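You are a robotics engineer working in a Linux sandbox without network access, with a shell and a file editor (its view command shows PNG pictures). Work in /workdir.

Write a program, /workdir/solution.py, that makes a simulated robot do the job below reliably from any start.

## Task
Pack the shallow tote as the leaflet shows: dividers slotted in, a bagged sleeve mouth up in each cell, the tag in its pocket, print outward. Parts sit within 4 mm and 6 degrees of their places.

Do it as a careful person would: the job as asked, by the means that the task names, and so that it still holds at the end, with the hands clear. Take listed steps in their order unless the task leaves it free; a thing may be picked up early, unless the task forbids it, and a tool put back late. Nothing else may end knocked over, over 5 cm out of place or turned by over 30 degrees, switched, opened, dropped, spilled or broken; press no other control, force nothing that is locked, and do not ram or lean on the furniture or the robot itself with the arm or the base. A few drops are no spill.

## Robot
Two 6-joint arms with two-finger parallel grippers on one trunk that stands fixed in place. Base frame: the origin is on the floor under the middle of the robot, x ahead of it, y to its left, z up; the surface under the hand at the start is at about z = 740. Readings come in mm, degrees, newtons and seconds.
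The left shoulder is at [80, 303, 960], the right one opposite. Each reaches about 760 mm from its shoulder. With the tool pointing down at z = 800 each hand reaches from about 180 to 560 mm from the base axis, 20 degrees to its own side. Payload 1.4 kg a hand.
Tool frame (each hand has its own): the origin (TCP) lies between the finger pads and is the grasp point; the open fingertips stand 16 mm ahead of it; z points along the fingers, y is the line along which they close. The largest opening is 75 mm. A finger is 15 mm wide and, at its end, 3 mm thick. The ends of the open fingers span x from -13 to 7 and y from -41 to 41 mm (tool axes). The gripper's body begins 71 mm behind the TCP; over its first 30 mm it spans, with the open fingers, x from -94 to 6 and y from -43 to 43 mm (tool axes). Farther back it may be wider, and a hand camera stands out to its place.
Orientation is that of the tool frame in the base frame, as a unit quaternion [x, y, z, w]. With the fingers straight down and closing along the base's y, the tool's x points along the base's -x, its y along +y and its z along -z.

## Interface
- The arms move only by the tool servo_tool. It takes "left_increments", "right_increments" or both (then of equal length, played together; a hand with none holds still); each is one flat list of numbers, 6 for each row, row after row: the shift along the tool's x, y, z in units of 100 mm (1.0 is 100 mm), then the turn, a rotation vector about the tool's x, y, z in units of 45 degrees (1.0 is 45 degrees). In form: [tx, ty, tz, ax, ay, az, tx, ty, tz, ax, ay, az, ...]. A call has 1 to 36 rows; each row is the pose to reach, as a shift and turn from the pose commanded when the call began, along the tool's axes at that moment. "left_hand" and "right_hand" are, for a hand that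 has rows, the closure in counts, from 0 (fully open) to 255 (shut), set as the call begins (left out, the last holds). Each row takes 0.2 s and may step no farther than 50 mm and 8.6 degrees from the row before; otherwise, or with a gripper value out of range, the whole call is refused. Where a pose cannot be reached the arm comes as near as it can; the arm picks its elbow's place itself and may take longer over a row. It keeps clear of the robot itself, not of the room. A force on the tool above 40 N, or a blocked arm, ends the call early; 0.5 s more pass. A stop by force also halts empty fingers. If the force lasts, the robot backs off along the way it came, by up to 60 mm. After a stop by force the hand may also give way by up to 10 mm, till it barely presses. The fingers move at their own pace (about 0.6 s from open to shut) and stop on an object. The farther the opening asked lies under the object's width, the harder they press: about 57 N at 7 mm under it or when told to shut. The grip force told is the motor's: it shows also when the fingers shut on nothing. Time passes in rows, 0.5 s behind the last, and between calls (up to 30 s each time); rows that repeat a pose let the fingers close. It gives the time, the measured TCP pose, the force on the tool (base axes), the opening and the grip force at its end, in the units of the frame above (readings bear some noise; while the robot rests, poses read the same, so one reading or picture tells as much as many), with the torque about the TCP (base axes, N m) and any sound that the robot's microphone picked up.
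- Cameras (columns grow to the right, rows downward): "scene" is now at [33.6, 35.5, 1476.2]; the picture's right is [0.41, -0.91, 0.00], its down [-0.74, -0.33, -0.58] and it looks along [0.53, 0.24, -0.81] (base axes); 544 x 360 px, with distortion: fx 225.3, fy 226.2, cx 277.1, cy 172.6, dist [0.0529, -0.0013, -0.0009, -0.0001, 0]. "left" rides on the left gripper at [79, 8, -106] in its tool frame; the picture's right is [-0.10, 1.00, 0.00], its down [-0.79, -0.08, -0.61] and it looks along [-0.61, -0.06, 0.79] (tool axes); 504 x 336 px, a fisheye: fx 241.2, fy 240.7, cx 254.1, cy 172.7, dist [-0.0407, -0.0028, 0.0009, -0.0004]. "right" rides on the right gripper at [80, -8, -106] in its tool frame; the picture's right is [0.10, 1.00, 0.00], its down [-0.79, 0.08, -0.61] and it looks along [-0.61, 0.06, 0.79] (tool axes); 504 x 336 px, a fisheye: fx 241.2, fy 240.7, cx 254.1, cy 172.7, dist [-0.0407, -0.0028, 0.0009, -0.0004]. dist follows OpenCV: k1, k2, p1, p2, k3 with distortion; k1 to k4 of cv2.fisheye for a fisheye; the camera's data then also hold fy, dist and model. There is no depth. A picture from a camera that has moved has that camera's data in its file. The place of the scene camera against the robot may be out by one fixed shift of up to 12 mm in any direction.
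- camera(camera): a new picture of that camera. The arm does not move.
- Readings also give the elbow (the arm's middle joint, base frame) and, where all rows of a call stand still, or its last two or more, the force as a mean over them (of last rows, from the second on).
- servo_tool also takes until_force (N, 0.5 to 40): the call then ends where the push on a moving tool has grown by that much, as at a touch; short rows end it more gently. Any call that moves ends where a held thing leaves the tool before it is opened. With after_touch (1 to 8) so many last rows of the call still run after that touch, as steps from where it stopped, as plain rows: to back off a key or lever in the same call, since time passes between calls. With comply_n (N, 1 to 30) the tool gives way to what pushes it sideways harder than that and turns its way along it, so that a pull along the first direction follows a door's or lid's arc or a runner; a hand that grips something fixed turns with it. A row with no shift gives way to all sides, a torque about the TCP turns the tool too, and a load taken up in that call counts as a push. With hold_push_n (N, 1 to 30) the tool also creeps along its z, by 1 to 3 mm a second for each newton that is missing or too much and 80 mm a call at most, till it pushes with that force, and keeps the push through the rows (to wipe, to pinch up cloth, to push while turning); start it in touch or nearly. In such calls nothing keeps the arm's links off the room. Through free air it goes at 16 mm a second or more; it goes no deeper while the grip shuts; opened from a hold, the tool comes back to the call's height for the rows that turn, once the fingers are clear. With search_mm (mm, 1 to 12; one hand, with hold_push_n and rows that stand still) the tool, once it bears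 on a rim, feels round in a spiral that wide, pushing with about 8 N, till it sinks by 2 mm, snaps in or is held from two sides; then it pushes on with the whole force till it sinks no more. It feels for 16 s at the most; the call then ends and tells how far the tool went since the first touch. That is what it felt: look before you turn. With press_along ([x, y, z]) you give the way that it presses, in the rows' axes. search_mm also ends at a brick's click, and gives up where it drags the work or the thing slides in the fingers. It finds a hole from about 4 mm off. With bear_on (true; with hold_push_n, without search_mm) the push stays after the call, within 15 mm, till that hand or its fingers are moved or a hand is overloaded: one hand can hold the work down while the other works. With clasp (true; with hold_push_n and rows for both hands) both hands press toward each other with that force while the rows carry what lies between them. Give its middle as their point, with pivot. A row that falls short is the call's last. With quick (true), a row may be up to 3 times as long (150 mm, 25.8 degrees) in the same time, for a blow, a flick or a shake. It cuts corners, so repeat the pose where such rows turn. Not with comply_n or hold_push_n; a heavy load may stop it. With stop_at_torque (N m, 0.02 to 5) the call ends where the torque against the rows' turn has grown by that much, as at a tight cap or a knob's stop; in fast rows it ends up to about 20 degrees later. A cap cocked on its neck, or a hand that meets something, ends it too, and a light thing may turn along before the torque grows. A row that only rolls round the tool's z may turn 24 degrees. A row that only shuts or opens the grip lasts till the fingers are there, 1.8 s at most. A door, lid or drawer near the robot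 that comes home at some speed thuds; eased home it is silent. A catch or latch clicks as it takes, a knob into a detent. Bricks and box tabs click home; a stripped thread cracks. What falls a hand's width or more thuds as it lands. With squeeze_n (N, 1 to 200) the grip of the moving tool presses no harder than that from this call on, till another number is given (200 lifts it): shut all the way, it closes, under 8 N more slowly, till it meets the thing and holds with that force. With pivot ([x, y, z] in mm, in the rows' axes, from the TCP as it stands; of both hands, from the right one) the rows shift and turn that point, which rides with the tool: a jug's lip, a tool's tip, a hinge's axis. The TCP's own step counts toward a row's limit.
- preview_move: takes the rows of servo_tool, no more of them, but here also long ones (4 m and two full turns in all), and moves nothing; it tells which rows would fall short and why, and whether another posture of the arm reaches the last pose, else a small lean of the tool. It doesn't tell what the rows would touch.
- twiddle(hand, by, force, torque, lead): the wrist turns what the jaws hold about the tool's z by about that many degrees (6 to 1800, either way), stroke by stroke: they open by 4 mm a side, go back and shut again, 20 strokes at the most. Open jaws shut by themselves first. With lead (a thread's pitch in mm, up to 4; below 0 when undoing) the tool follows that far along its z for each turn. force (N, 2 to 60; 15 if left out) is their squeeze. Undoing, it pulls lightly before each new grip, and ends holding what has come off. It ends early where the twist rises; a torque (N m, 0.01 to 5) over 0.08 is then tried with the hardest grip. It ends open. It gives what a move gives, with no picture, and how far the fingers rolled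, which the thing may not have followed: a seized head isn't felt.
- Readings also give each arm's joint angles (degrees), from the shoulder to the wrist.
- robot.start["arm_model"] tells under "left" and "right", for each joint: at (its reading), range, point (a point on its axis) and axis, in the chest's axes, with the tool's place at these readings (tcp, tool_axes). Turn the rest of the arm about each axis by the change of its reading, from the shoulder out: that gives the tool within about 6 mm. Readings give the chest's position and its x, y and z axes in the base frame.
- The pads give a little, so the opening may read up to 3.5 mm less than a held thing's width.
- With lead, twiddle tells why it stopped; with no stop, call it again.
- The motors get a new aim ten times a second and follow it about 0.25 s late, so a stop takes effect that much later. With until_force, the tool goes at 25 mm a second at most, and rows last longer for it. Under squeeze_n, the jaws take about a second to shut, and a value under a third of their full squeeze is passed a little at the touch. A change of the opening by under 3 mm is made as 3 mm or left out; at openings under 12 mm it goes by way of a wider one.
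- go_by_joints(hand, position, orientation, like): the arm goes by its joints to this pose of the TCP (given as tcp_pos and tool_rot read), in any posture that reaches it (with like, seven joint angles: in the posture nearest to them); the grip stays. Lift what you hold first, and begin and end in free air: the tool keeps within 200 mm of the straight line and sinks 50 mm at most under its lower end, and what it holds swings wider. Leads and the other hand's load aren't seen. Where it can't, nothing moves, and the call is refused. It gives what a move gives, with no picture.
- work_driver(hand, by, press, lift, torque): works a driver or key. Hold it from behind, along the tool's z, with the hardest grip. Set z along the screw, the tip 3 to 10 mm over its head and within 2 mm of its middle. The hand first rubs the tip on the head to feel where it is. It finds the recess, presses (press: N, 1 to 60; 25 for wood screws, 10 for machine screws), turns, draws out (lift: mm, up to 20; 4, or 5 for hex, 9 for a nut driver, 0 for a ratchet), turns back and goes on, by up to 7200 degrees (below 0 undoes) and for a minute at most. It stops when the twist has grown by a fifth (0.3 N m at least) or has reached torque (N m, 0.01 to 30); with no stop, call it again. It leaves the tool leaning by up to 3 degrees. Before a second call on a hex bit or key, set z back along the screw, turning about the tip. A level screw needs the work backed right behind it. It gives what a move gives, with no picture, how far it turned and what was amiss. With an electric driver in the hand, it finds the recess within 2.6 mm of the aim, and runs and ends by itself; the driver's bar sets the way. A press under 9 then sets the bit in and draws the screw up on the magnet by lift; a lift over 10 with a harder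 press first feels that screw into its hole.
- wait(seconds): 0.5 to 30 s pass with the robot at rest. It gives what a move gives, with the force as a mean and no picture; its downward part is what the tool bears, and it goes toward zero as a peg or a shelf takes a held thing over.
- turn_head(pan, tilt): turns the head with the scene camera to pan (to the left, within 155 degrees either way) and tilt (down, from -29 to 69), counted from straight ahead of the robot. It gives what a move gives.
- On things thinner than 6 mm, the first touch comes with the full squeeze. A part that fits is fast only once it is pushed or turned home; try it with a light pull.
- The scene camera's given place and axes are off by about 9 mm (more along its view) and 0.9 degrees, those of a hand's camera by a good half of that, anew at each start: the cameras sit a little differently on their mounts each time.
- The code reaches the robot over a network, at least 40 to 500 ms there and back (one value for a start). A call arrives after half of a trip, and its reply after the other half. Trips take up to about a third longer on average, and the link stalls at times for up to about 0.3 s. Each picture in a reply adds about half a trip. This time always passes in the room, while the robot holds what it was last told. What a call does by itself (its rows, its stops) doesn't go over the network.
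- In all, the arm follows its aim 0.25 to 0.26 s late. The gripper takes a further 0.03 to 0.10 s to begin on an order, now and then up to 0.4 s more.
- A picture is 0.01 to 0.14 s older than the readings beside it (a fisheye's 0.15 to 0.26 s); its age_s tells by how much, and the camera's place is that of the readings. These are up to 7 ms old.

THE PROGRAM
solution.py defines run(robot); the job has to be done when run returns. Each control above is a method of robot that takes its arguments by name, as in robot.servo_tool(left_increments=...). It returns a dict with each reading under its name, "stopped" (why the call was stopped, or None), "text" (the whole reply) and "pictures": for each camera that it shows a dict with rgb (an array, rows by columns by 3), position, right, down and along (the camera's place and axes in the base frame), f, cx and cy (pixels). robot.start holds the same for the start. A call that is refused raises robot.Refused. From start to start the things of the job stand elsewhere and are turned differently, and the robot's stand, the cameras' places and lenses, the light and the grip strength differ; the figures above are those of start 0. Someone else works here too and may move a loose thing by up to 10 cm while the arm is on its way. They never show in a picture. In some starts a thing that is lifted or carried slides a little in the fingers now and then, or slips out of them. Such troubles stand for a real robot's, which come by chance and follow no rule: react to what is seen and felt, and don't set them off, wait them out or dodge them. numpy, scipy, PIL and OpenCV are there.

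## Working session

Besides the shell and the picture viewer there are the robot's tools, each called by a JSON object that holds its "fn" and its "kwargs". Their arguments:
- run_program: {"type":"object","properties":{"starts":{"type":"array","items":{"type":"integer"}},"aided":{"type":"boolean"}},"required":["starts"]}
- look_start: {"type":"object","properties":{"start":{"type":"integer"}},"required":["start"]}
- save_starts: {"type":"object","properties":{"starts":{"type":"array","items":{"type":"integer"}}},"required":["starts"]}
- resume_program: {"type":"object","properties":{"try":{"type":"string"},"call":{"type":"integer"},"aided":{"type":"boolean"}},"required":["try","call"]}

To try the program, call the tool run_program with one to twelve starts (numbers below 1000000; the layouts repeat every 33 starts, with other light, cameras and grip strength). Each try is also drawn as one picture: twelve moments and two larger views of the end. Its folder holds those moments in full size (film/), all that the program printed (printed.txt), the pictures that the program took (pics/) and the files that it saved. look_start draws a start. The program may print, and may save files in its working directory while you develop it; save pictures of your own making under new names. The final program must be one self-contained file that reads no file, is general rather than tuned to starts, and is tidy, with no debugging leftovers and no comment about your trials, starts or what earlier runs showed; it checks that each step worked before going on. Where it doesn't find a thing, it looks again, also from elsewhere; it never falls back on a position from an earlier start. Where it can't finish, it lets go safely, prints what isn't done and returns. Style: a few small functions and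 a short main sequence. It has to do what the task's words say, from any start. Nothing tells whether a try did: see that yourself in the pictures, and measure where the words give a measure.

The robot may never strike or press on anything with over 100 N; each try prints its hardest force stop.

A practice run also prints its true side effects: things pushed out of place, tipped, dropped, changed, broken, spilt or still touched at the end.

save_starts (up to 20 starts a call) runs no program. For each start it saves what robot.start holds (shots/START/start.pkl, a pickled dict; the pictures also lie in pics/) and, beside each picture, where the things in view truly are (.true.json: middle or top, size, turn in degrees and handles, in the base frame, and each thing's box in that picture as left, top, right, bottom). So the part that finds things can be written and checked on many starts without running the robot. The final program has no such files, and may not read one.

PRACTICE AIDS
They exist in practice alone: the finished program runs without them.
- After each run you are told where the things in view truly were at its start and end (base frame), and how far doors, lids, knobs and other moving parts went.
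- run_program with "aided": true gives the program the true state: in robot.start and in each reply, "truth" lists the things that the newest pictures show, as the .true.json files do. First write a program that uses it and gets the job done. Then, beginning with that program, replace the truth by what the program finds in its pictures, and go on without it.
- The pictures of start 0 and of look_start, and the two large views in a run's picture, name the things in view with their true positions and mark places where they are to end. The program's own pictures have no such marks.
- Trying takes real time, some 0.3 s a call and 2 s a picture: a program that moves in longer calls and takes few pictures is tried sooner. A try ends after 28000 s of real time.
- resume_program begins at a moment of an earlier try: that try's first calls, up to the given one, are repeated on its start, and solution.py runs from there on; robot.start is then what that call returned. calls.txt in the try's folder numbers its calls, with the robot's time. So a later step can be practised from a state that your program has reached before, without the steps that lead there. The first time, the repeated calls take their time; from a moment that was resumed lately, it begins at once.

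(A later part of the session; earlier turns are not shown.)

```bash
cd /workdir; cat src/e_find.py src/f_bench.py src/g_survey.py
```

```text
# ---------------------------------------------------------------- finding things afresh

MAP_X, MAP_Y, MAP_STEP = np.arange(130., 830., 2.), np.arange(-640., 800., 2.), 2.
MAP = grid(MAP_X, MAP_Y).reshape(len(MAP_X), len(MAP_Y), 2)


def top_view(shot, camera, clear, height):
    """The picture and its clear part, redrawn on a level map at this height over the table."""
    points = np.concatenate([MAP, np.full(MAP.shape[:2] + (1,), TABLE + height)], -1)
    pixels = shot.project(apply(inv(camera), points))
    return sample(shot.rgb, pixels), sample(clear, pixels) > .99


def blob_places(mask, length, width):
    """(x, y, yaw) of the blobs in a map, the one most like a given rectangle first."""
    mask = cv2.morphologyEx(mask.astype(np.uint8), cv2.MORPH_CLOSE, np.ones((5, 5), np.uint8))
    blobs = []
    for contour in cv2.findContours(mask, cv2.RETR_EXTERNAL, cv2.CHAIN_APPROX_SIMPLE)[0]:
        corners = cv2.boxPoints(cv2.minAreaRect(contour))[:, ::-1] * MAP_STEP + MAP[0, 0]
        short, long = sorted(np.diff(corners[:3], axis=0), key=norm)
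        misfit = abs(norm(long) - length) + abs(norm(short) - width)
        if misfit < length / 2:
            blobs.append((misfit, [*corners.mean(0), angle_of(*long)]))
    return [np.array(place) for _, place in sorted(blobs)]


def tote_guesses(shot, camera):
    rgb, clear = top_view(shot, camera, shot.clear, .75 * RIM)
    return blob_places(clear & (is_blue(rgb) > 0), 315., 215.)[:2]


def relief(image):
    """How far a map stands out from its wider surroundings."""
    return blur(image, 1.) - cv2.medianBlur(np.clip(image + .5, 0, 255).astype(np.uint8), 45)


def stand_guesses(shot, camera):
    """Where the stand may be, going by the yellow divider in it."""
    rgb, clear = top_view(shot, camera, shot.clear, 42.)
    places = blob_places(clear & (yellowness(rgb) > 20.) & (relief(yellowness(rgb)) > 12.), LONG.size[X], 20.)[:3]
    return [np.r_[(on_table(place + [0, 0, flip]) @ inv(LONG.clip))[:2, 3], place[2] + flip] for place in places for flip in (0, 180)]


def table_edge(shot, camera, axis, side, inner, span, unseen):
    """Where the first long line crosses an axis, going to one side from an inner point."""
    tones = blur(np.log(top_view(shot, camera, shot.clear, 0.)[0] + 20.), 1.)
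    steps = np.moveaxis(norm(np.gradient(tones, axis=axis), axis=-1), axis, 0)
    along, across = (MAP_X, MAP_Y) if axis == X else (MAP_Y, MAP_X)
    columns = np.flatnonzero((across > span[0]) & (across < span[1]))
    rows = np.arange(len(along))[:, None, None] + np.linspace(-.06, .06, 13)[:, None] * (columns - columns.mean())
    line = np.percentile(steps[np.clip(rows.round().astype(int), 0, len(along) - 1), columns], 30, axis=-1).max(1)
    outward = side * (along - inner)
    strong = (line > max(.012, 4 * np.median(line))) & (outward > -5.)
    return along[(line * (abs(outward - outward[strong].min() - 8.) < 12.)).argmax()] if strong.any() else unseen


def leaflet_front(shot, camera, clear, tote):
    """The least x of the long edges behind the tote at which something pale begins, or 0."""
    rgb, clear = top_view(shot, camera, clear, 0.)
    tones = np.log(rgb + 20.)
    steps = (np.roll(tones, -4, 0) - np.roll(tones, 4, 0)).min(-1)
    edges = (steps > .15) & np.roll(clear, -4, 0) & np.roll(clear, 4, 0) & (MAP[..., X] > tote[X]) & (abs(MAP[..., Y] - tote[Y]) < 350.)
    boxes = cv2.connectedComponentsWithStats(edges.astype(np.uint8))[2][1:]
    return min([MAP_X[row] for _, row, width, _, _ in boxes if width * MAP_STEP > 120.], default=0.)


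def sleeve_spots(shot, camera, clear, tote):
    """(x, y, strength) of the small pale spots on the table that the tote stands on, the strongest first."""
    rgb, clear = top_view(shot, camera, clear, SLEEVE_HEIGHT / 2)
    tones = np.log(rgb + 20.)
    table = np.median(tones[clear & (is_blue(rgb) == 0) & (abs(norm(MAP - tote[:2], axis=-1) - 200.) < 40.)], 0)
    grey = np.ptp(blur(tones, 2.) - table, axis=-1) < .2
    pale = blur(np.clip(relief(100. * tones.mean(-1) - 300.), 0., 20.) * (clear & grey), 6.)
    (xx, xy), (_, yy) = (np.gradient(part) for part in np.gradient(pale))
    roundness = -36. * ((xx + yy) / 2 + np.hypot((xx - yy) / 2, xy))
    ring = turn(Z, np.arange(0., 360., 10.))[:, :2, 0] * 44. / MAP_STEP
    spots = []
    for cell in np.argwhere((pale == cv2.dilate(pale, np.ones((21, 21), np.uint8))) & (pale > 5.)):
        around = sample(tones, (cell + ring)[:, ::-1]) - table
        level = around.mean(1)
        plain = (np.ptp(around, axis=1) < .12) & (abs(level - np.median(level)) < .15) & (abs(level - .1) < .5)
        spots.append([*MAP[tuple(cell)], plain.mean() * np.sqrt(pale[tuple(cell)] * max(roundness[tuple(cell)], 0.))])
    spots = np.array(spots).reshape(-1, 3)
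    return spots[np.argsort(-spots[:, 2])]


def pocket_evidence(shot, pose):
    """How much the blue just outside the tote's outline speaks for a pocket on its -y side rather than its +y side."""
    eye, evidence = inv(pose)[:3, 3], 0.
    for side in (-1, 1):
        points = grid(np.arange(-36., 37., 3.), [105. * side], np.arange(8., 51., 3.))
        rays = points + (eye - points) * np.linspace(-.4, .6, 200)[:, None, None]
        walls = TOTE_FOOT + 1.5 + (TOTE_HALF - TOTE_FOOT) * rays[..., Z:] / RIM
        behind = ((abs(rays[..., :2]) < walls).all(-1) & (abs(rays[..., Z] - RIM / 2) < RIM / 2 + 1.)).any(0)
        pixels = shot.project(apply(pose, points))
        seen = ~behind & (sample(shot.clear, pixels) > .99)
        evidence -= side * (seen * (sample(is_blue(shot.rgb).astype(np.float32), pixels) / 100. - .3)).sum()
    return evidence


# ---------------------------------------------------------------- room to move

Block = namedtuple('Block', 'pose half rounding')
ARM_RADII = np.array([65., 60., 60., 60., 70., 40., 50.])


def block(pose, low, high, rounding=0.):
    low, high = np.array(low, float), np.array(high, float)
    return Block(pose @ shift(*(low + high) / 2), (high - low) / 2, rounding)


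def part_block(part, pose):
    x, y, height = part.size * [.5, .5, 1.]
    return block(pose, [-x, -y, -height], [x, y, 0.], y)


def tote_blocks(tote, steps):
    """The tote's walls and pocket, and the parts of these steps in their seats."""
    corners = ([TOTE_INSIDE[X], -TOTE_FOOT[Y], 0.], [-TOTE_FOOT[X], TOTE_INSIDE[Y], 0.])
    walls = [block(tote @ turn(Z, flip), corner, [*TOTE_FOOT, RIM]) for flip in (0., 180.) for corner in corners]
    return walls + [block(tote, [-45., -109., 0.], [45., -97., 51.])] + [part_block(part, tote @ seat) for part, seat in steps]


def gripper_balls(opening):
    """Centres and radii of balls that fill the fingers, the gripper's body and its camera."""
    z = np.array([14.5, 8., 1., -6., -14., -23., -33., -44., -55.])
    radius = np.interp(-z, [-14., 2., 14., 30., 55.], [1.2, 2.6, 3.7, 7., 12.])
    back = np.interp(-z, [-13., 5., 20., 70.], [-4.7, -19.9, -29.3, -65.])
    fingers = [np.c_[x, side * (opening / 2 + radius), z, radius] for x in np.linspace(7. - radius, back + radius, 4) for side in (1, -1)]
    body = grid([-72., -44., -16.], [-22., 22.], [-92.], [22.])
    return np.vstack(fingers + [body, [[35., 0., -118., 18.], [79., -10., -110., 20.], [79., 10., -110., 20.]]])


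def clearance(tools, opening, blocks):
    """The gripper's distance from the nearest block, for each tool pose."""
    balls = gripper_balls(opening)
    nearest = np.full(tools.shape[:-2], np.inf)
    for pose, half, rounding in blocks:
        beyond = abs(apply(inv(pose) @ tools, balls[:, :3])) - half + [rounding, rounding, 0.]
        level = norm(np.maximum(beyond[..., :2], 0.), axis=-1) + np.minimum(beyond[..., :2].max(-1), 0.) - rounding
        gap = np.hypot(np.maximum(level, 0.), np.maximum(beyond[..., Z], 0.)) + np.minimum(np.maximum(level, beyond[..., Z]), 0.)
        nearest = np.minimum(nearest, (gap - balls[:, 3]).min(-1))
    return nearest


def hidden(blocks, eye, points):
    """Which of the points a block hides from the eye."""
    poses, halves = inv(np.array([b.pose for b in blocks])), np.array([b.half for b in blocks])[:, None] - .6
    start, end = apply(poses, [eye]), apply(poses, points)
    crossings = np.array([(side * halves - start) / (end - start + 1e-9) for side in (-1, 1)])
    enter, leave = crossings.min(0).max(-1), crossings.max(0).min(-1)
    return ((enter < leave) & (enter < 1.) & (leave > 0.)).any(0)


def arm_balls(hand, tool):
    """Centres of the balls that cover an arm, from the elbow to the fingers."""
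    _, elbow, wrist, flange, _ = arm_frames(hand, inverse(hand, tool)[0])
    links = np.stack([elbow, (elbow + wrist) / 2, wrist, flange], -3)[..., :3, 3]
    return np.concatenate([links, apply(tool, [[-40., 0., -95.], [70., 0., -115.], [-10., 0., -25.]])], -2)


def arms_gap(hand, tools, other_tools):
    own, other = arm_balls(hand, tools), arm_balls(OTHER[hand], other_tools)
    return (norm(own[..., None, :] - other[..., None, :, :], axis=-1) - ARM_RADII[:, None] - ARM_RADII).min((-1, -2))


def arm_hulls(hand, tool, opening):
    """Point sets whose hulls cover an arm in another camera's picture."""
    cubes = [centre + box_points([-45.] * 3, [45.] * 3) for centre in arm_balls(hand, tool)[:4]]
    gripper = gripper_hulls(opening) + [box_points([-70., -35., -170.], [100., 35., -95.])]
    return [np.vstack(cubes[:3]), np.vstack(cubes[2:])] + [apply(tool, points) for points in gripper]


# ---------------------------------------------------------------- the robot at its table

SLIDE = np.array([1.5, .1, 1.5, .1, 1., .1])


class Bench:
    """The robot, what it knows of the table before it, and how far the job has come."""

    def __init__(self, robot):
        self.robot, self.belief = robot, Belief(robot.start)
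        self.arms = {hand: Arm(robot, self.belief, hand) for hand in HANDS}
        self.todo, self.placed = list(STEPS), []
        self.in_stand = [LONG, *CROSSES, TAG]
        self.loose = []                         # poses of the sleeves on the table
        self.missed, self.sighted = [], []      # spots that held no sleeve; poses of sleeves as seen from near by
        self.stray = None                       # pose in the tote of the next part, if it lies there out of its seat
        self.tracked = self.holder = None       # the part last seen, and the hand that holds it
        self.bounds = None                      # the low and the high corner of the free part of the table
        self.sleeves_hand = None                # the hand on whose side the sleeves lie, across the tote from the stand
        self.busy = False                       # a part has been taken and not yet seen in its new place

    @property
    def tote(self):
        return self.belief.pose('tote')

    @property
    def part(self):
        return self.belief.pose('part')

    @property
    def grasp(self):
        """The holding tool's pose in the frame of what it holds."""
        return inv(self.part) @ self.arms[self.holder].tool

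    def stand_blocks(self, without=None):
        stand = self.belief.pose('stand')
        return [block(stand, [*-STAND_HALF, 0.], [*STAND_HALF, STAND_TOP])] + [
            part_block(part, stand @ part.clip) for part in self.in_stand if part is not without]

    def blocks(self, without=None):
        sleeves = [part_block(SLEEVE, pose) for pose in self.loose if pose is not without]
        return tote_blocks(self.tote, self.placed) + self.stand_blocks(without) + sleeves

    def look(self, camera):
        """A new picture, with the robot's own arms masked."""
        shot, hulls = Shot(camera, self.robot.camera(camera=camera)['pictures'][camera]), []
        if camera in HANDS:
            self.belief.moved(camera, shot.told @ inv(self.belief.mount[camera]))
        for hand, arm in self.arms.items():
            own = [apply(arm.tool, points) for points in gripper_hulls(arm.opening)]
            hulls += own if hand == camera else arm_hulls(hand, arm.tool, arm.opening)
        shot.clear = shot.without([apply(inv(self.belief.camera(shot)), points) for points in hulls])
        return shot

    def track(self, part, anchor, pose, sigma):
        self.tracked = part
        self.belief.track(anchor, pose, sigma)

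    def visible(self, name, model):
        """A thing's model, less the edges that something hides."""
        pose, blocks = self.belief.pose(name), self.blocks() + [block(np.eye(4), DECK_LOW, DECK_HIGH)]
        if self.holder and name != 'part':
            blocks.append(part_block(self.tracked, self.part))

        def edges(eye):
            rows = model.edges(eye)
            return rows[~hidden(blocks, apply(pose, eye), apply(pose, rows[:, :3]))]

        return model._replace(edges=edges)

    def see(self, shot, name, lenient=True):
        """Finds a thing about where it was. A hand's camera may also allow for a shift of it, or for play in the arm."""
        if name == 'part':
            model, doubts = self.tracked.model, [(name, 5. * SLIDE if self.holder else [10., 10., 1., 1., 1., 0.])]
        else:
            model = TOTE_MODEL if name == 'tote' else stand_model(self.in_stand)
            doubts = [(name, [8., 8., 3.]), ((shot.camera, 'play'), [.6] * 6)]
        observe = partial(self.belief.observe, shot, name, self.visible(name, model))
        seen = observe() or lenient and shot.camera in HANDS and observe(doubts=doubts) or name == 'part' and observe(evenness=0.)
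        if seen and name == 'tote' and shot.camera in HANDS:
            self.belief.observe(shot, name, self.visible(name, INNER_RIM_MODEL), evenness=0.)
        return seen

    def find(self, name, shots):
        """Sees the tote or the stand in one of these pictures at least."""
        self.belief.loosen(name, [.3, .3, .1])
        if not any([self.see(shot, name) for shot in shots]):
            raise Trouble(f'the {name} is not where it was')

    def travel(self, hand, goal):
        """Goes to a pose over the things on the table, sending the other arm away if it is in the way."""
        arm, other = self.arms[hand], self.arms[OTHER[hand]]
        if norm(untwist(inv(goal) @ arm.tool)) < 15. and goal[Z, 3] > TRAVEL_HEIGHT:
            return
        height = TRAVEL_HEIGHT + (30. if self.holder == hand and self.tracked is TAG else 0.)
        poses = route(hand, arm.tool, goal, height)
        if arms_gap(hand, poses, other.tool).min() < 15. and self.holder != other.hand:
            other.rest()
        arm.follow(poses)

    def close_on(self, hand, part, pose, grasp):
        """Grips the part that stands at this pose, and follows it from then on."""
        arm = self.arms[hand]
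        arm.grip(part.name, part.size[Y])
        off_centre = untwist(grasp @ inv(arm.tool) @ pose) * [1, 0, 1, 0, 1, 0]
        self.track(part, hand, inv(grasp) @ twist(off_centre), [2., .3, 2., .4, 1., .3])
        self.holder, self.stray, self.busy = hand, None, True

    def carry(self, poses, step=SLOW, learn=.5):
        """Takes the held part through these poses in the tote's frame."""
        self.arms[self.holder].move(self.tote @ np.array(poses) @ self.grasp, step, learn)

    def release(self, rise):
        arm, self.holder = self.arms[self.holder], None
        self.belief.track(None, self.part, [1.] * 6)
        arm.set_opening(loose_grip(self.tracked))
        arm.rise(rise)


# ---------------------------------------------------------------- looking round

HEAD_POSES = ((8., 56.), (24., 52.), (-10., 52.))


def calibrate(bench):
    """Finds how each hand's camera sits, from the fingers in its picture."""
    for hand, arm in bench.arms.items():
        bench.belief.observe(Shot(hand, bench.robot.start['pictures'][hand]), hand, finger_model(arm.opening))


def look_across(bench, hand, pose, keep_clear_of=(), angles=(30., 40., 50.), distances=(300., 360., 420., 480.)):
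    """Takes a hand's camera to where it sees a frame's origin from near by and about along its y. Tells if it could."""
    heading, angle, distance = grid(np.arange(0., 360., 10.), angles, distances).T
    sight = downward(heading, angle)[:, :3, Z]
    eyes = pose[:3, 3] - distance[:, None] * sight
    tools = shift(*eyes.T) @ downward(heading, angle - 18.) @ shift(*-bench.belief.mount[hand][:3, 3])
    others = np.array([bench.arms[OTHER[hand]].tool, *keep_clear_of])
    usable = (room(hand, tools) > 15.) & (norm(eyes[:, :2], axis=1) > 200.) & (eyes[:, X] > 100.)
    usable &= arms_gap(hand, tools[:, None], others).min(1) > 25.
    for index in np.argsort(-(abs(sight @ pose[:3, Y]) + .2) / distance):
        if usable[index] and arms_gap(hand, route(hand, bench.arms[hand].tool, tools[index]), others[0]).min() > 15.:
            bench.travel(hand, tools[index])
            return True
    return False


def look_down_on(bench, point):
    """A picture of a point in the tote, taken from above by the nearer hand."""
    hand = min(HANDS, key=lambda hand: norm(point - arm_base(hand)))
    bench.travel(OTHER[hand], rest_pose(OTHER[hand]))
    if not look_across(bench, hand, shift(*point) @ turn(X, 90.), (), (10., 20., 30., 40.), (235., 270., 320., 400.)):
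        raise Trouble('the tote is too far off to look into')
    shot = bench.look(hand)
    bench.find('tote', [shot])
    return shot


def best_guess(bench, shot, name, model, guesses, sigma=(12., 12., 3.)):
    """Takes the guess at a thing's place from which the most of its outline is found. Tells if it held."""
    def trial(guess):
        belief = copy.deepcopy(bench.belief)
        belief.reset(name, guess, sigma)
        return belief

    def found(guess):
        fit = trial(guess).fit(shot, name, model)
        return fit.found * fit.even_share

    best = trial(max(guesses, key=found)) if len(guesses) else None
    if best and best.observe(shot, name, model._replace(least_share=.8 * model.least_share), 1.):
        bench.belief.mean, bench.belief.cov = best.mean, best.cov
        return True
    return False


def find_tote(bench, shot):
    """Finds the tote afresh. Of its two turns, the one nearer to its last is taken."""
    guesses = tote_guesses(shot, bench.belief.camera(shot))
    flips = [180. * (abs(wrap(guess[2] - bench.belief['tote'][2])) > 90.) for guess in guesses]
    return best_guess(bench, shot, 'tote', TOTE_MODEL, [guess + [0., 0., flip] for guess, flip in zip(guesses, flips)])


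def find_stand(bench, shot):
    """Finds the stand by the yellow divider or, once that is out, round its last place."""
    search = partial(best_guess, bench, shot, 'stand', stand_model(bench.in_stand))
    if any(part is LONG for part in bench.in_stand):
        return search(stand_guesses(shot, bench.belief.camera(shot)))
    steps, last = np.arange(-105., 106., 30.), bench.belief['stand']
    return search([last]) or search(last + grid(steps, steps, [-10., 0., 10.])) or not bench.in_stand


def find_pocket(bench, overview):
    """Turns the tote's frame so that the pocket is toward -y, looking along the long walls until that is plain."""
    evidence = pocket_evidence(overview, bench.belief.relative(overview, 'tote')[0])
    views = [(hand, bench.tote @ shift(0., y, 25.) @ turn(Z, 90.)) for hand in HANDS for y in (-120., 120.)]
    for hand, wall in sorted(views, key=lambda view: norm(view[1][:3, 3] - arm_base(view[0]))):
        if look_across(bench, hand, wall):
            shot = bench.look(hand)
            if bench.see(shot, 'tote'):
                evidence += pocket_evidence(shot, bench.belief.relative(shot, 'tote')[0])
                if abs(evidence) > 80.:
                    break
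    if evidence < 0:
        bench.belief.mean[bench.belief.index['tote']] += [0., 0., 180.]


def open_table(bench, shot):
    """The clear part of a picture, less the tote and the stand."""
    stand = apply(bench.belief.pose('stand'), box_points([*-STAND_HALF - 5., 0.], [*STAND_HALF + 5., 48.]))
    tote = apply(bench.tote, box_points([*-TOTE_HALF, 0.], [*TOTE_HALF, RIM]))
    return shot.without([apply(inv(bench.belief.camera(shot)), points) for points in (stand, tote)])


def outline(half, count=2):
    """Points round a level rectangle."""
    steps = np.linspace(-1., 1., count)
    return np.vstack([grid(steps, [-1., 1.], [0.]), grid([-1., 1.], steps, [0.])]) * [*half, 0.]


def find_bounds(bench, shot):
    """Finds the corners of the free part of the table."""
    edge = partial(table_edge, shot, bench.belief.camera(shot))
    tote = apply(bench.tote, outline(TOTE_HALF))
    things = np.vstack([tote, apply(bench.belief.pose('stand'), outline(STAND_HALF))])
    low, high = things.min(0), things.max(0)
    front = edge(X, -1., low[X], (-350., 450.), low[X])
    back = max(*tote[:, X], leaflet_front(shot, bench.belief.camera(shot), open_table(bench, shot), bench.belief['tote']) - 25.)
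    depth = front + 30., front + 400.
    right, left = edge(Y, -1., low[Y] - 60., depth, low[Y] - 450.), edge(Y, 1., high[Y] + 60., depth, high[Y] + 450.)
    bench.bounds = np.array([[front, right], [back, left]])


def find_sleeves(bench, shot):
    """Lists the likeliest spots of the sleeves that are still on the table."""
    def likelihood(spot):
        near_known = any(norm(spot[:2] - pose[:2, 3]) < 130. for pose in bench.loose + [bench.part])
        return spot[2] * (1. + 2. * near_known) / (1. + sum(norm(spot[:2] - missed) < 25. for missed in bench.missed))

    def standing(spot):
        return next((pose for pose in bench.sighted[::-1] if norm(spot[:2] - pose[:2, 3]) < 25.), upright_sleeve(spot))

    (front, right), (_, left) = bench.bounds
    spots = [spot for spot in sleeve_spots(shot, bench.belief.camera(shot), open_table(bench, shot), bench.belief['tote'])
             if spot[X] > front and right + 10. < spot[Y] < left - 10.
             and min(norm(spot[:2] - arm_base(hand)[:2]) for hand in HANDS) < 710.]
    off_table = bench.tracked is SLEEVE and (bench.holder is not None or bench.stray is not None)
    count = sum(step.part is SLEEVE for step in bench.todo) - off_table
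    bench.loose = [standing(spot) for spot in sorted(spots, key=likelihood, reverse=True)[:count]]


def find_stray(bench):
    """Looks whether the part that has gone from a hand stands in the tote."""
    part, lost = bench.tracked, bench.part
    if gap_to(bench.tote, TOTE_HALF, lost[None, :3, 3])[0] < 60.:
        shot = look_down_on(bench, np.r_[lost[:2, 3], TABLE + SLEEVE_HEIGHT])
        seats = [step.seat @ shift(y=y) for step in bench.todo if step.part is part for y in (0., -12., 12.)]
        bench.track(part, 'tote', np.eye(4), [1.] * 6)
        if best_guess(bench, shot, 'part', part.model, untwist(np.array(seats)), [6., 6., 2., 2., 2., .5]):
            bench.stray = inv(bench.tote) @ bench.part


def survey(bench):
    """Finds the things on the table with the head's camera, turning it if they are not found."""
    for hand in HANDS:
        bench.travel(hand, rest_pose(hand))
    for pan, tilt in HEAD_POSES:
        bench.robot.turn_head(pan=pan, tilt=tilt)
        shot = bench.look('scene')
        if find_tote(bench, shot) and find_stand(bench, shot):
            if bench.bounds is None:
                bench.sleeves_hand = 'left' if bench.belief['stand'][Y] < bench.belief['tote'][Y] else 'right'
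                find_pocket(bench, shot)
                find_bounds(bench, shot)
            return find_sleeves(bench, shot)
    raise Trouble('the tote and the stand were not both found')
```

```bash
cd /workdir; cat src/h_plan.py src/i_job.py
```

```text
# ---------------------------------------------------------------- choosing how to take and to place a part

Way = namedtuple('Way', 'hand grasp seat merit')
Pick = namedtuple('Pick', 'hand grasp opening sleeve pose merit')
ENOUGH_ROOM, AMPLE_ROOM = 12., 24.
FLAT_OPENING, WALL_OPENING, SLEEVE_OPENINGS = 24., 32., (70., 63., 57.)
YAWS = np.arange(0., 360., 15.)


def loose_grip(part):
    """An opening that just frees a part."""
    return part.size[Y] + 10.


def room_over(hand, tools, height=70.):
    """The room to reach a pose and to rise from it."""
    return np.minimum(room(hand, tools), room(hand, shift(z=height) @ tools))


def flat_source(bench, part):
    """The thing in which a flat part waits, and its pose there."""
    return ('stand', part.clip) if bench.stray is None or part is not bench.todo[0].part else ('tote', bench.stray)


def ways(bench, ahead=0):
    """The ways to do a coming step that keep the gripper clear of things, wherever the tote may stand."""
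    part, seat = bench.todo[ahead]
    holding = bench.holder and ahead == 0
    seats, options = seat @ turn(Z, part.turns), np.array([bench.grasp]) if holding else part.grasps
    gaps = clearance(seats[:, None] @ options, loose_grip(part), tote_blocks(np.eye(4), bench.placed + bench.todo[:ahead]))
    found = []
    for hand in [bench.holder] if holding else HANDS:
        usable, merits = gaps > min(1.5, gaps.max() - 1.), 5. * np.minimum(gaps, 8.)
        if part is not SLEEVE and not holding:
            source, pose = flat_source(bench, part)
            picks = bench.belief.pose(source) @ pose @ options
            reach = room_over(hand, picks, 45.)
            usable &= (reach > ENOUGH_ROOM) & (clearance(picks, FLAT_OPENING, bench.stand_blocks(part)) > 2.)
            merits += np.minimum(reach, 40.)
        found += [Way(hand, options[j], seats[i], merits[i, j]) for i, j in np.argwhere(usable)]
    return found


def ranked_ways(bench):
    """The ways to do the next step with the tote where it is, the best first."""
    rated = [(room_over(way.hand, bench.tote @ way.seat @ way.grasp), way) for way in ways(bench)]
    rated.sort(key=lambda pair: -min(pair[0], 50.) - pair[1].merit)
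    usable = [way for reach, way in rated if reach > (0. if bench.holder else ENOUGH_ROOM)]
    if not usable:
        raise Trouble(f"the {bench.todo[0].part.name}'s seat is out of reach")
    return usable


def sleeve_pick(bench, hand, grasp, sleeve):
    """How best to reach a sleeve with this grasp, or None."""
    poses = sleeve @ turn(Z, YAWS)
    reach = room_over(hand, poses @ grasp, 60.)
    poses, reach = poses[reach > ENOUGH_ROOM], reach[reach > ENOUGH_ROOM]
    for opening in SLEEVE_OPENINGS if len(poses) else ():
        gap = clearance(poses @ grasp, opening, bench.blocks(without=sleeve))
        roll = abs(inverse(hand, poses @ grasp)[0][:, -1])
        merit = np.where(gap > 2.5, np.minimum(reach, 40.) + 3. * np.minimum(gap, 15.) - .1 * roll + opening - 70., -np.inf)
        if merit.max() > -np.inf:
            return Pick(hand, grasp, opening, sleeve, poses[merit.argmax()], merit.max())


def next_sleeves(bench):
    """The sleeve that is astray in the tote, or else those on the table, the farthest from the sleeves' hand first."""
    base = arm_base(bench.sleeves_hand)
    return [bench.tote @ bench.stray] if bench.stray is not None else sorted(bench.loose, key=lambda pose: -norm(pose[:3, 3] - base))


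def direct_pick(bench):
    """A pick that ends in the next cell, or None."""
    options = list({(way.hand, way.grasp.tobytes()): way for way in ranked_ways(bench)}.values())
    for least_merit in (55., -np.inf):
        for sleeve in next_sleeves(bench):
            picks = [sleeve_pick(bench, way.hand, way.grasp, sleeve) for way in options]
            picks = [pick for pick in picks if pick and pick.merit > least_merit]
            if picks:
                return max(picks, key=lambda pick: pick.merit)


def table_picks(bench, sleeve):
    """The ways to take a sleeve that is only to be set down elsewhere on the table, the best first."""
    picks = [sleeve_pick(bench, hand, grasp, sleeve) for hand in HANDS for grasp in TABLE_GRASPS]
    return sorted(filter(None, picks), key=lambda pick: -pick.merit + 60. * pick.grasp[Z, Z])


def parking_place(bench, pick, totes):
    """How to set a picked sleeve down within easy reach, clear of the tote in all these poses; or None."""
    spots = grid(*map(np.arange, bench.bounds[0] + 55., bench.bounds[1] - [20., 55.], (15., 15.)))
    awkward = np.maximum(abs(norm(spots - arm_base(bench.sleeves_hand)[:2], axis=1) - 380.) - 120., 0.)
    others = np.array([pose[:2, 3] for pose in bench.loose if pose is not pick.sleeve] + [[0., 0.]])
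    free = np.minimum(norm(spots[:, None] - others, axis=-1).min(1) - 30., np.minimum(
        gap_to(totes, TOTE_HALF, spots).min(0), gap_to(bench.belief.pose('stand'), STAND_HALF, spots)))
    merit = 8. * np.minimum(free, 80.) - 10. * awkward - norm(spots - pick.pose[:2, 3], axis=1)
    for index in np.argsort(-merit):
        place = awkward[index] < 70. and free[index] > 45. and sleeve_pick(bench, pick.hand, pick.grasp, upright_sleeve(spots[index]))
        if place:
            return place


# ---------------------------------------------------------------- choosing where to drag the tote

Drag = namedtuple('Drag', 'hand grip totes whole_path')
NEVER = 1e4
WALL_GRIPS = np.vstack([shift(x, y, 52.) @ turn(Z, 90. * (abs(x) > 140.)) @ grasps([0.], 0., (0., 12., 24.)) for x, y in np.vstack([
    grid([-104., 104.], [-94., 94.]), grid([-34.5, 34.5], [94.]), grid([-144., 144.], [-44., 44.])])])


def gap_to(poses, half, spots):
    """Level distances of spots from a rectangle in each of these poses."""
    beyond = abs(apply(inv(poses), np.c_[spots[:, :2], np.zeros(len(spots))])[..., :2]) - half
    return norm(np.maximum(beyond, 0.), axis=-1) + np.minimum(beyond.max(-1), 0.)


def standing_room(bench, totes):
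    """How far the tote is from the table's front and right edge, from its back and left edge, and from the stand."""
    corners = apply(totes, outline(TOTE_HALF))[..., :2]
    stand = gap_to(totes, TOTE_HALF, apply(bench.belief.pose('stand'), outline(STAND_HALF, 12))).min(-1, keepdims=True)
    return np.concatenate([corners.min(-2) - bench.bounds[0], bench.bounds[1] + [8., 0.] - corners.max(-2), stand - 22.], -1)


def in_reach(bench, ahead, totes, margin):
    """Whether a coming step can be done with the tote in each of these poses."""
    choosing_sleeve = bench.todo[ahead].part is SLEEVE and not (bench.holder and ahead == 0)
    reached = np.zeros(len(totes), bool)
    for way in ways(bench, ahead):
        if not choosing_sleeve or way.hand == bench.sleeves_hand:
            reached[~reached] = room_over(way.hand, totes[~reached] @ (way.seat @ way.grasp)) > margin
    return reached


def sleeves_in_the_way(bench, totes):
    """For each pose of the tote, which of the loose sleeves it comes too near."""
    spots = np.array(bench.loose).reshape(-1, 4, 4)[:, :2, 3]
    return gap_to(totes, TOTE_HALF, spots) < np.minimum(gap_to(bench.tote, TOTE_HALF, spots) - 2., SLEEVE_RADIUS + 22.)


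def best_drag(bench, path):
    """The hand and the grip on a wall that take the tote farthest along a path."""
    free_hands = [hand for hand in HANDS if hand != bench.holder]
    tools = path[:, None] @ WALL_GRIPS
    usable = (clearance(tools[0], WALL_OPENING, bench.blocks()) > 2.5) & (clearance(tools, WALL_OPENING, bench.stand_blocks()) > 2.5)
    reach = np.minimum.accumulate([room_over(hand, tools, 50.) * usable for hand in free_hands], axis=1)
    length = (reach > ENOUGH_ROOM).sum(1)
    merit = 100. * length + np.clip(reach[:, -1], 0., 40.) + np.minimum(clearance(tools[0], WALL_OPENING, bench.blocks()), 10.)
    hand, grip = np.unravel_index(merit.argmax(), merit.shape)
    return Drag(free_hands[hand], WALL_GRIPS[grip], path[:length[hand, grip]], path)


def tote_ways(bench):
    """The poses that the tote can be dragged to, the effort for each, and the pose from which each is reached."""
    cells = grid(np.arange(-16, 17), np.arange(-20, 21), np.arange(-25, 26))
    totes = on_table(bench.belief['tote'] + cells * [15., 15., 7.5])
    passable = (standing_room(bench, totes) > np.minimum(standing_room(bench, bench.tote) - 2., [-25., 0., 0., 0., 0.])).all(1)
    cells, totes = cells[passable], totes[passable]
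    tolls = [25. if table_picks(bench, sleeve) and not bench.holder else NEVER for sleeve in bench.loose]
    toll = sleeves_in_the_way(bench, totes) @ np.array(tolls)
    a, b = cKDTree(cells).query_pairs(1.8, output_type='ndarray').T
    links = coo_matrix((17. * norm(cells[a] - cells[b], axis=1) + np.maximum(toll[a], toll[b]), (a, b)), (len(cells),) * 2)
    return totes, *dijkstra(links, False, norm(cells, axis=1).argmin(), True)


def plan_drag(bench):
    """A drag toward the place where the most of the next steps can be done for the least work."""
    totes, effort, previous = tote_ways(bench)
    worth, alive = np.zeros(len(totes)), (effort < NEVER) & (standing_room(bench, totes) > 0.).all(1)
    for ahead in range(len(bench.todo)):
        alive[alive] = in_reach(bench, ahead, totes[alive], AMPLE_ROOM)
        worth += 60. * alive
    goals = np.flatnonzero(worth)
    for goal in goals[np.argsort((effort - worth - 200. * alive)[goals])][:60]:
        path = [goal]
        while previous[path[0]] >= 0:
            path.insert(0, previous[path[0]])
        drag = best_drag(bench, totes[path])
        if len(drag.totes) > min(len(path) - 1, 3):
            return drag
    raise Trouble('the tote cannot be brought within reach')


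# ---------------------------------------------------------------- watching a part

SEATED_SLEEVE, SEATED_FLAT = [3., 3., .5, .2, .2, .01], [1.5, 1., 2., 1., 1., .5]


def watch(bench, cameras):
    """Sees the tote and then the part with each of these cameras, of which the last has the best view. Tells if it did."""
    shots = [bench.look(camera) for camera in cameras]
    bench.find('tote', shots)
    if bench.holder:
        bench.belief.loosen('part', SLIDE)
    return any([bench.see(shot, 'part', shot is shots[-1]) for shot in shots[::-1]])


def misplacement(bench, pose):
    """How far the two ends of the part lie from where they would in this pose in the tote, along its axes."""
    ends = np.outer([-.5, .5], [0. if bench.tracked is SLEEVE else bench.tracked.size[X], 0., 0.])
    return abs(apply(inv(bench.tote @ pose) @ bench.part, ends) - ends).max(0)


def settle(bench, pose, tolerance, lift=0.):
    """Brings the held part to this pose in the tote, coming down anew by lift, until the hand's camera sees it there."""
    for _ in range(4):
        bench.find('tote', [bench.look(bench.holder)])
        if (misplacement(bench, pose) < tolerance).all():
            break
        bench.carry([shift(z=lift) @ pose, pose] if lift else [pose], learn=.8 if lift else .5)


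def check_seated(bench, seat, cameras):
    """Makes sure that the part that was let go sits in its seat."""
    part = bench.tracked
    bench.track(part, 'tote', seat, SEATED_SLEEVE if part is SLEEVE else SEATED_FLAT)
    if not watch(bench, cameras):
        raise Trouble(f'the {part.name} is not seen in its seat')
    bench.busy, miss = False, misplacement(bench, seat)
    if norm(miss) > 2.8 if part is SLEEVE else (miss > [6., 3.5, 4.]).any():
        bench.stray = inv(bench.tote) @ bench.part
        raise Trouble(f'the {part.name} is not in the middle of its seat')


# ---------------------------------------------------------------- the dividers and the tag

def take_flat(bench, hand, part, grasp):
    arm, (source, pose) = bench.arms[hand], flat_source(bench, part)
    arm.set_opening(FLAT_OPENING)
    bench.travel(hand, shift(z=45.) @ bench.belief.pose(source) @ pose @ grasp)
    bench.find(source, [bench.look(hand)])
    standing = bench.belief.pose(source) @ pose
    arm.move([shift(z=28.) @ standing @ grasp])
    arm.reach(standing @ grasp, 2.5)
    bench.close_on(hand, part, standing, grasp)
    bench.in_stand = [other for other in bench.in_stand if other is not part]
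    arm.rise(40.)


def slot_in(bench, seat):
    """Sets one end of the divider against its wall, lowers the other end and slides the divider home."""
    length, _, height = bench.tracked.size
    end = np.sign(bench.grasp[X, 3])
    corner = shift(end * length / 2, 0., -height)

    def entering(along, above_floor, rise):
        return seat @ corner @ shift(end * along, 0., above_floor) @ turn(Y, end * np.degrees(rise / length)) @ inv(corner)

    above_rim, below_rim = RIM - FLOOR + 5., RIM - FLOOR - 5.
    bench.carry([entering(-6., above_rim, 16.)])
    settle(bench, entering(-6., above_rim, 16.), [2.5, 2., 3.])
    bench.carry([entering(-6., below_rim, 16.), entering(4., below_rim, 16.), entering(4., below_rim, 0.)], 4., learn=0.)
    settle(bench, entering(0., below_rim, 0.), [10., 1.6, 10.])
    bench.carry([entering(1., below_rim - 12., 0.), entering(0., -4., 0.)], 5., learn=0.)


def slide_into_pocket(bench, seat):
    """Sets the tag's foot against the tote's rim and slides it down the wall."""
    bench.carry([shift(0., -6., RIM - 5.) @ seat])
    settle(bench, shift(0., -6., RIM - 5.) @ seat, [1.5, 2., 3.])
    bench.carry([shift(0., -6., RIM - 14.) @ seat, shift(0., 2.5, RIM - 14.) @ seat, shift(0., 2., RIM - 26.) @ seat], 4., learn=0.)
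    bench.carry([shift(z=-4.) @ seat], 5., learn=0.)


def insert_flat(bench, seat):
    """Puts the held divider or tag in its seat, with the other cameras looking on, and lets go of it there."""
    hand, part, over_seat = bench.holder, bench.tracked, shift(z=RIM + 16.) @ seat
    bench.travel(hand, bench.tote @ over_seat @ bench.grasp)
    bench.find('tote', [bench.look(hand)])
    helped = look_across(bench, OTHER[hand], bench.tote @ shift(z=15.) @ seat, [bench.tote @ seat @ bench.grasp])
    cameras = [hand, 'scene'] + [OTHER[hand]] * helped
    for _ in range(3):
        watch(bench, cameras)
        (slide_into_pocket if part is TAG else slot_in)(bench, seat)
        watch(bench, cameras)
        if (misplacement(bench, seat) < [8., 4.5, 8.]).all():
            bench.release(55.)
            return check_seated(bench, seat, cameras[::2] if helped else cameras)
        bench.carry([shift(z=30.) @ inv(bench.tote) @ bench.part, over_seat], learn=0.)
    raise Trouble(f'the {part.name} does not go into its seat')


def place_flat(bench):
    if not bench.holder:
        way = ranked_ways(bench)[0]
        take_flat(bench, way.hand, bench.todo[0].part, way.grasp)
    insert_flat(bench, ranked_ways(bench)[0].seat)


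# ---------------------------------------------------------------- the sleeves

def sight_sleeve(bench, shot, pick):
    """The pose to pick a sleeve at, as seen in a picture from near by."""
    if not bench.see(shot, 'part'):
        bench.missed.append(pick.pose[:2, 3])
        bench.busy, bench.stray = bench.stray is not None, None
        raise Trouble('a sleeve is not where it was')
    standing = shift(*(bench.part - pick.pose)[:3, 3]) @ pick.pose
    bench.sighted.append(upright_sleeve(standing[:2, 3]))
    if bench.stray is not None:
        bench.stray = inv(bench.tote) @ standing
    if clearance(standing @ pick.grasp, pick.opening, bench.blocks()) < 1.:
        raise Trouble('there is no room for the fingers round a sleeve')
    return standing


def take_sleeve(bench, pick):
    arm = bench.arms[pick.hand]
    arm.set_opening(pick.opening)
    bench.travel(pick.hand, shift(z=60.) @ pick.pose @ pick.grasp)
    shot = bench.look(pick.hand)
    if gap_to(bench.tote, TOTE_HALF, pick.pose[None, :3, 3])[0] < 90.:
        bench.see(shot, 'tote', lenient=False)
    bench.loose = [pose for pose in bench.loose if pose is not pick.sleeve]
    bench.track(SLEEVE, None, pick.pose, [8., 8., 1.5, .5, .5, .01])
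    arm.reach(shift(z=22.) @ sight_sleeve(bench, shot, pick) @ pick.grasp, 5.)
    standing = sight_sleeve(bench, bench.look(pick.hand), pick)
    arm.reach(standing @ pick.grasp, 2.5)
    bench.close_on(pick.hand, SLEEVE, standing, pick.grasp)


def park_sleeve(bench, sleeves, totes):
    """Moves one of these sleeves to a free place within easy reach."""
    for sleeve in sleeves:
        for pick in table_picks(bench, sleeve):
            place = parking_place(bench, pick, totes)
            if place:
                take_sleeve(bench, pick)
                return set_down(bench, place)
    raise Trouble('no sleeve can be moved to a better place')


def set_down(bench, place):
    hand, standing = bench.holder, place.pose @ bench.grasp
    bench.travel(hand, shift(z=30.) @ standing)
    bench.arms[hand].move([shift(z=4.) @ standing, shift(z=-3.) @ standing], learn=0.)
    bench.release(45.)
    bench.loose.append(place.sleeve)
    bench.busy = False


def set_in_cell(bench, seat):
    """Sets the held sleeve on the middle of its cell's floor and lets go of it there."""
    hand, on_floor = bench.holder, shift(z=-1.) @ seat
    bench.travel(hand, bench.tote @ shift(z=RIM + 8.) @ seat @ bench.grasp)
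    watch(bench, [hand])
    bench.carry([shift(z=RIM - 8.) @ seat, shift(z=7.) @ seat], learn=.8)
    watch(bench, [hand])
    bench.carry([shift(z=9.) @ seat, on_floor], learn=.8)
    settle(bench, on_floor, [1.1, 1.1, 1.7], lift=10.)
    bench.release(55.)
    check_seated(bench, seat, [hand])


def place_sleeve(bench):
    if not bench.holder and not direct_pick(bench):
        park_sleeve(bench, next_sleeves(bench), bench.tote[None])
    if not bench.holder:
        pick = direct_pick(bench)
        if not pick:
            raise Trouble('no sleeve is within reach')
        take_sleeve(bench, pick)
    set_in_cell(bench, ranked_ways(bench)[0].seat)


def check_sleeves(bench, tolerance):
    """Looks at the sleeves in the tote from above, and makes one that has shifted the next step."""
    steps = [step for step in bench.placed if step.part is SLEEVE]
    for x in sorted({step.seat[X, 3] for step in steps}):
        shot = look_down_on(bench, apply(bench.tote, [x, 0., FLOOR + SLEEVE_HEIGHT]))
        for step in (step for step in steps if step.seat[X, 3] == x):
            bench.placed = [other for other in bench.placed if other is not step]
            bench.track(SLEEVE, 'tote', step.seat, SEATED_SLEEVE)
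            if bench.see(shot, 'part') and norm(misplacement(bench, step.seat)) > tolerance:
                bench.stray = inv(bench.tote) @ bench.part
                return bench.todo.insert(0, step)
            bench.placed.append(step)


# ---------------------------------------------------------------- the tote

def drag_tote(bench, drag):
    arm = bench.arms[drag.hand]
    arm.set_opening(WALL_OPENING)
    bench.travel(drag.hand, shift(z=50.) @ bench.tote @ drag.grip)
    bench.find('tote', [bench.look(drag.hand)])
    arm.move([shift(z=30.) @ bench.tote @ drag.grip])
    arm.reach(bench.tote @ drag.grip, 3.5)
    arm.grip("tote's rim", 12.)
    try:
        arm.move(drag.totes[1:] @ drag.grip, 16., learn=0.)
    finally:
        tote = arm.tool @ inv(drag.grip)
        bench.belief.reset('tote', [*tote[:2, 3], angle_of(*tote[:2, X])], [4., 4., 2.])
        arm.set_opening(WALL_OPENING)
    arm.rise(50.)
    bench.find('tote', [bench.look(drag.hand)])


def bring_within_reach(bench):
    """Drags the tote, after clearing its way, until the next step can be done."""
    for count in range(10):
        if in_reach(bench, 0, bench.tote[None], ENOUGH_ROOM)[0]:
            return
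        if count == 0 and bench.placed:
            survey(bench)
        drag = plan_drag(bench)
        in_the_way = [sleeve for sleeve, hit in zip(bench.loose, sleeves_in_the_way(bench, drag.whole_path).any(0)) if hit]
        if in_the_way:
            park_sleeve(bench, in_the_way, drag.whole_path)
        else:
            drag_tote(bench, drag)
    raise Trouble('the tote cannot be brought within reach')


# ---------------------------------------------------------------- the job

def recover(bench):
    """Looks for a part that has gone missing, and at the whole table afresh."""
    if bench.holder and not bench.arms[bench.holder].gripping:
        bench.belief.track(None, bench.part, [1.] * 6)
        bench.holder = None
    survey(bench)
    if bench.busy and not bench.holder:
        find_stray(bench)
        bench.busy = False
        survey(bench)


def next_step(bench):
    """Puts the next part in its place. The sleeves are checked before and after the tag goes in."""
    if bench.todo:
        bring_within_reach(bench)
    if not bench.holder and all(step.part is TAG for step in bench.todo):
        check_sleeves(bench, 2.7 if bench.todo else 3.6)
    if bench.todo:
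        bring_within_reach(bench)
        (place_sleeve if bench.todo[0].part is SLEEVE else place_flat)(bench)
        bench.placed.append(bench.todo.pop(0))
        return True


def persist(bench, action):
    """Does something, starting over from what is seen whenever it goes wrong."""
    for attempt in range(8):
        try:
            for hand in HANDS:
                bench.belief.loosen((hand, 'offset'), [.25 * attempt] * 6)
            if attempt:
                recover(bench)
            return action(bench)
        except Trouble as trouble:
            reason = trouble
    raise reason


def let_go(bench):
    """Lowers what a hand still holds until it touches, opens the hand, and takes both arms away."""
    if bench.holder:
        arm = bench.arms[bench.holder]
        with suppress(Trouble):
            lowered = shift(z=TABLE + bench.tracked.size[Z] - bench.part[Z, 3]) @ arm.aim
            arm.servo(straight(arm.aim, lowered, SLOW), until_force=10.)
        with suppress(Trouble):
            bench.release(60.)
    for hand in HANDS:
        with suppress(Trouble):
            bench.travel(hand, rest_pose(hand))


def run(robot):
    bench = Bench(robot)
    calibrate(bench)
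    try:
        persist(bench, survey)
        for _ in range(len(STEPS) + 10):
            if not persist(bench, next_step):
                break
    except Trouble as trouble:
        print(f'Stopped: {trouble}.')
    let_go(bench)
    if bench.todo:
        print('Not in place:', ', '.join(step.part.name for step in bench.todo))
```

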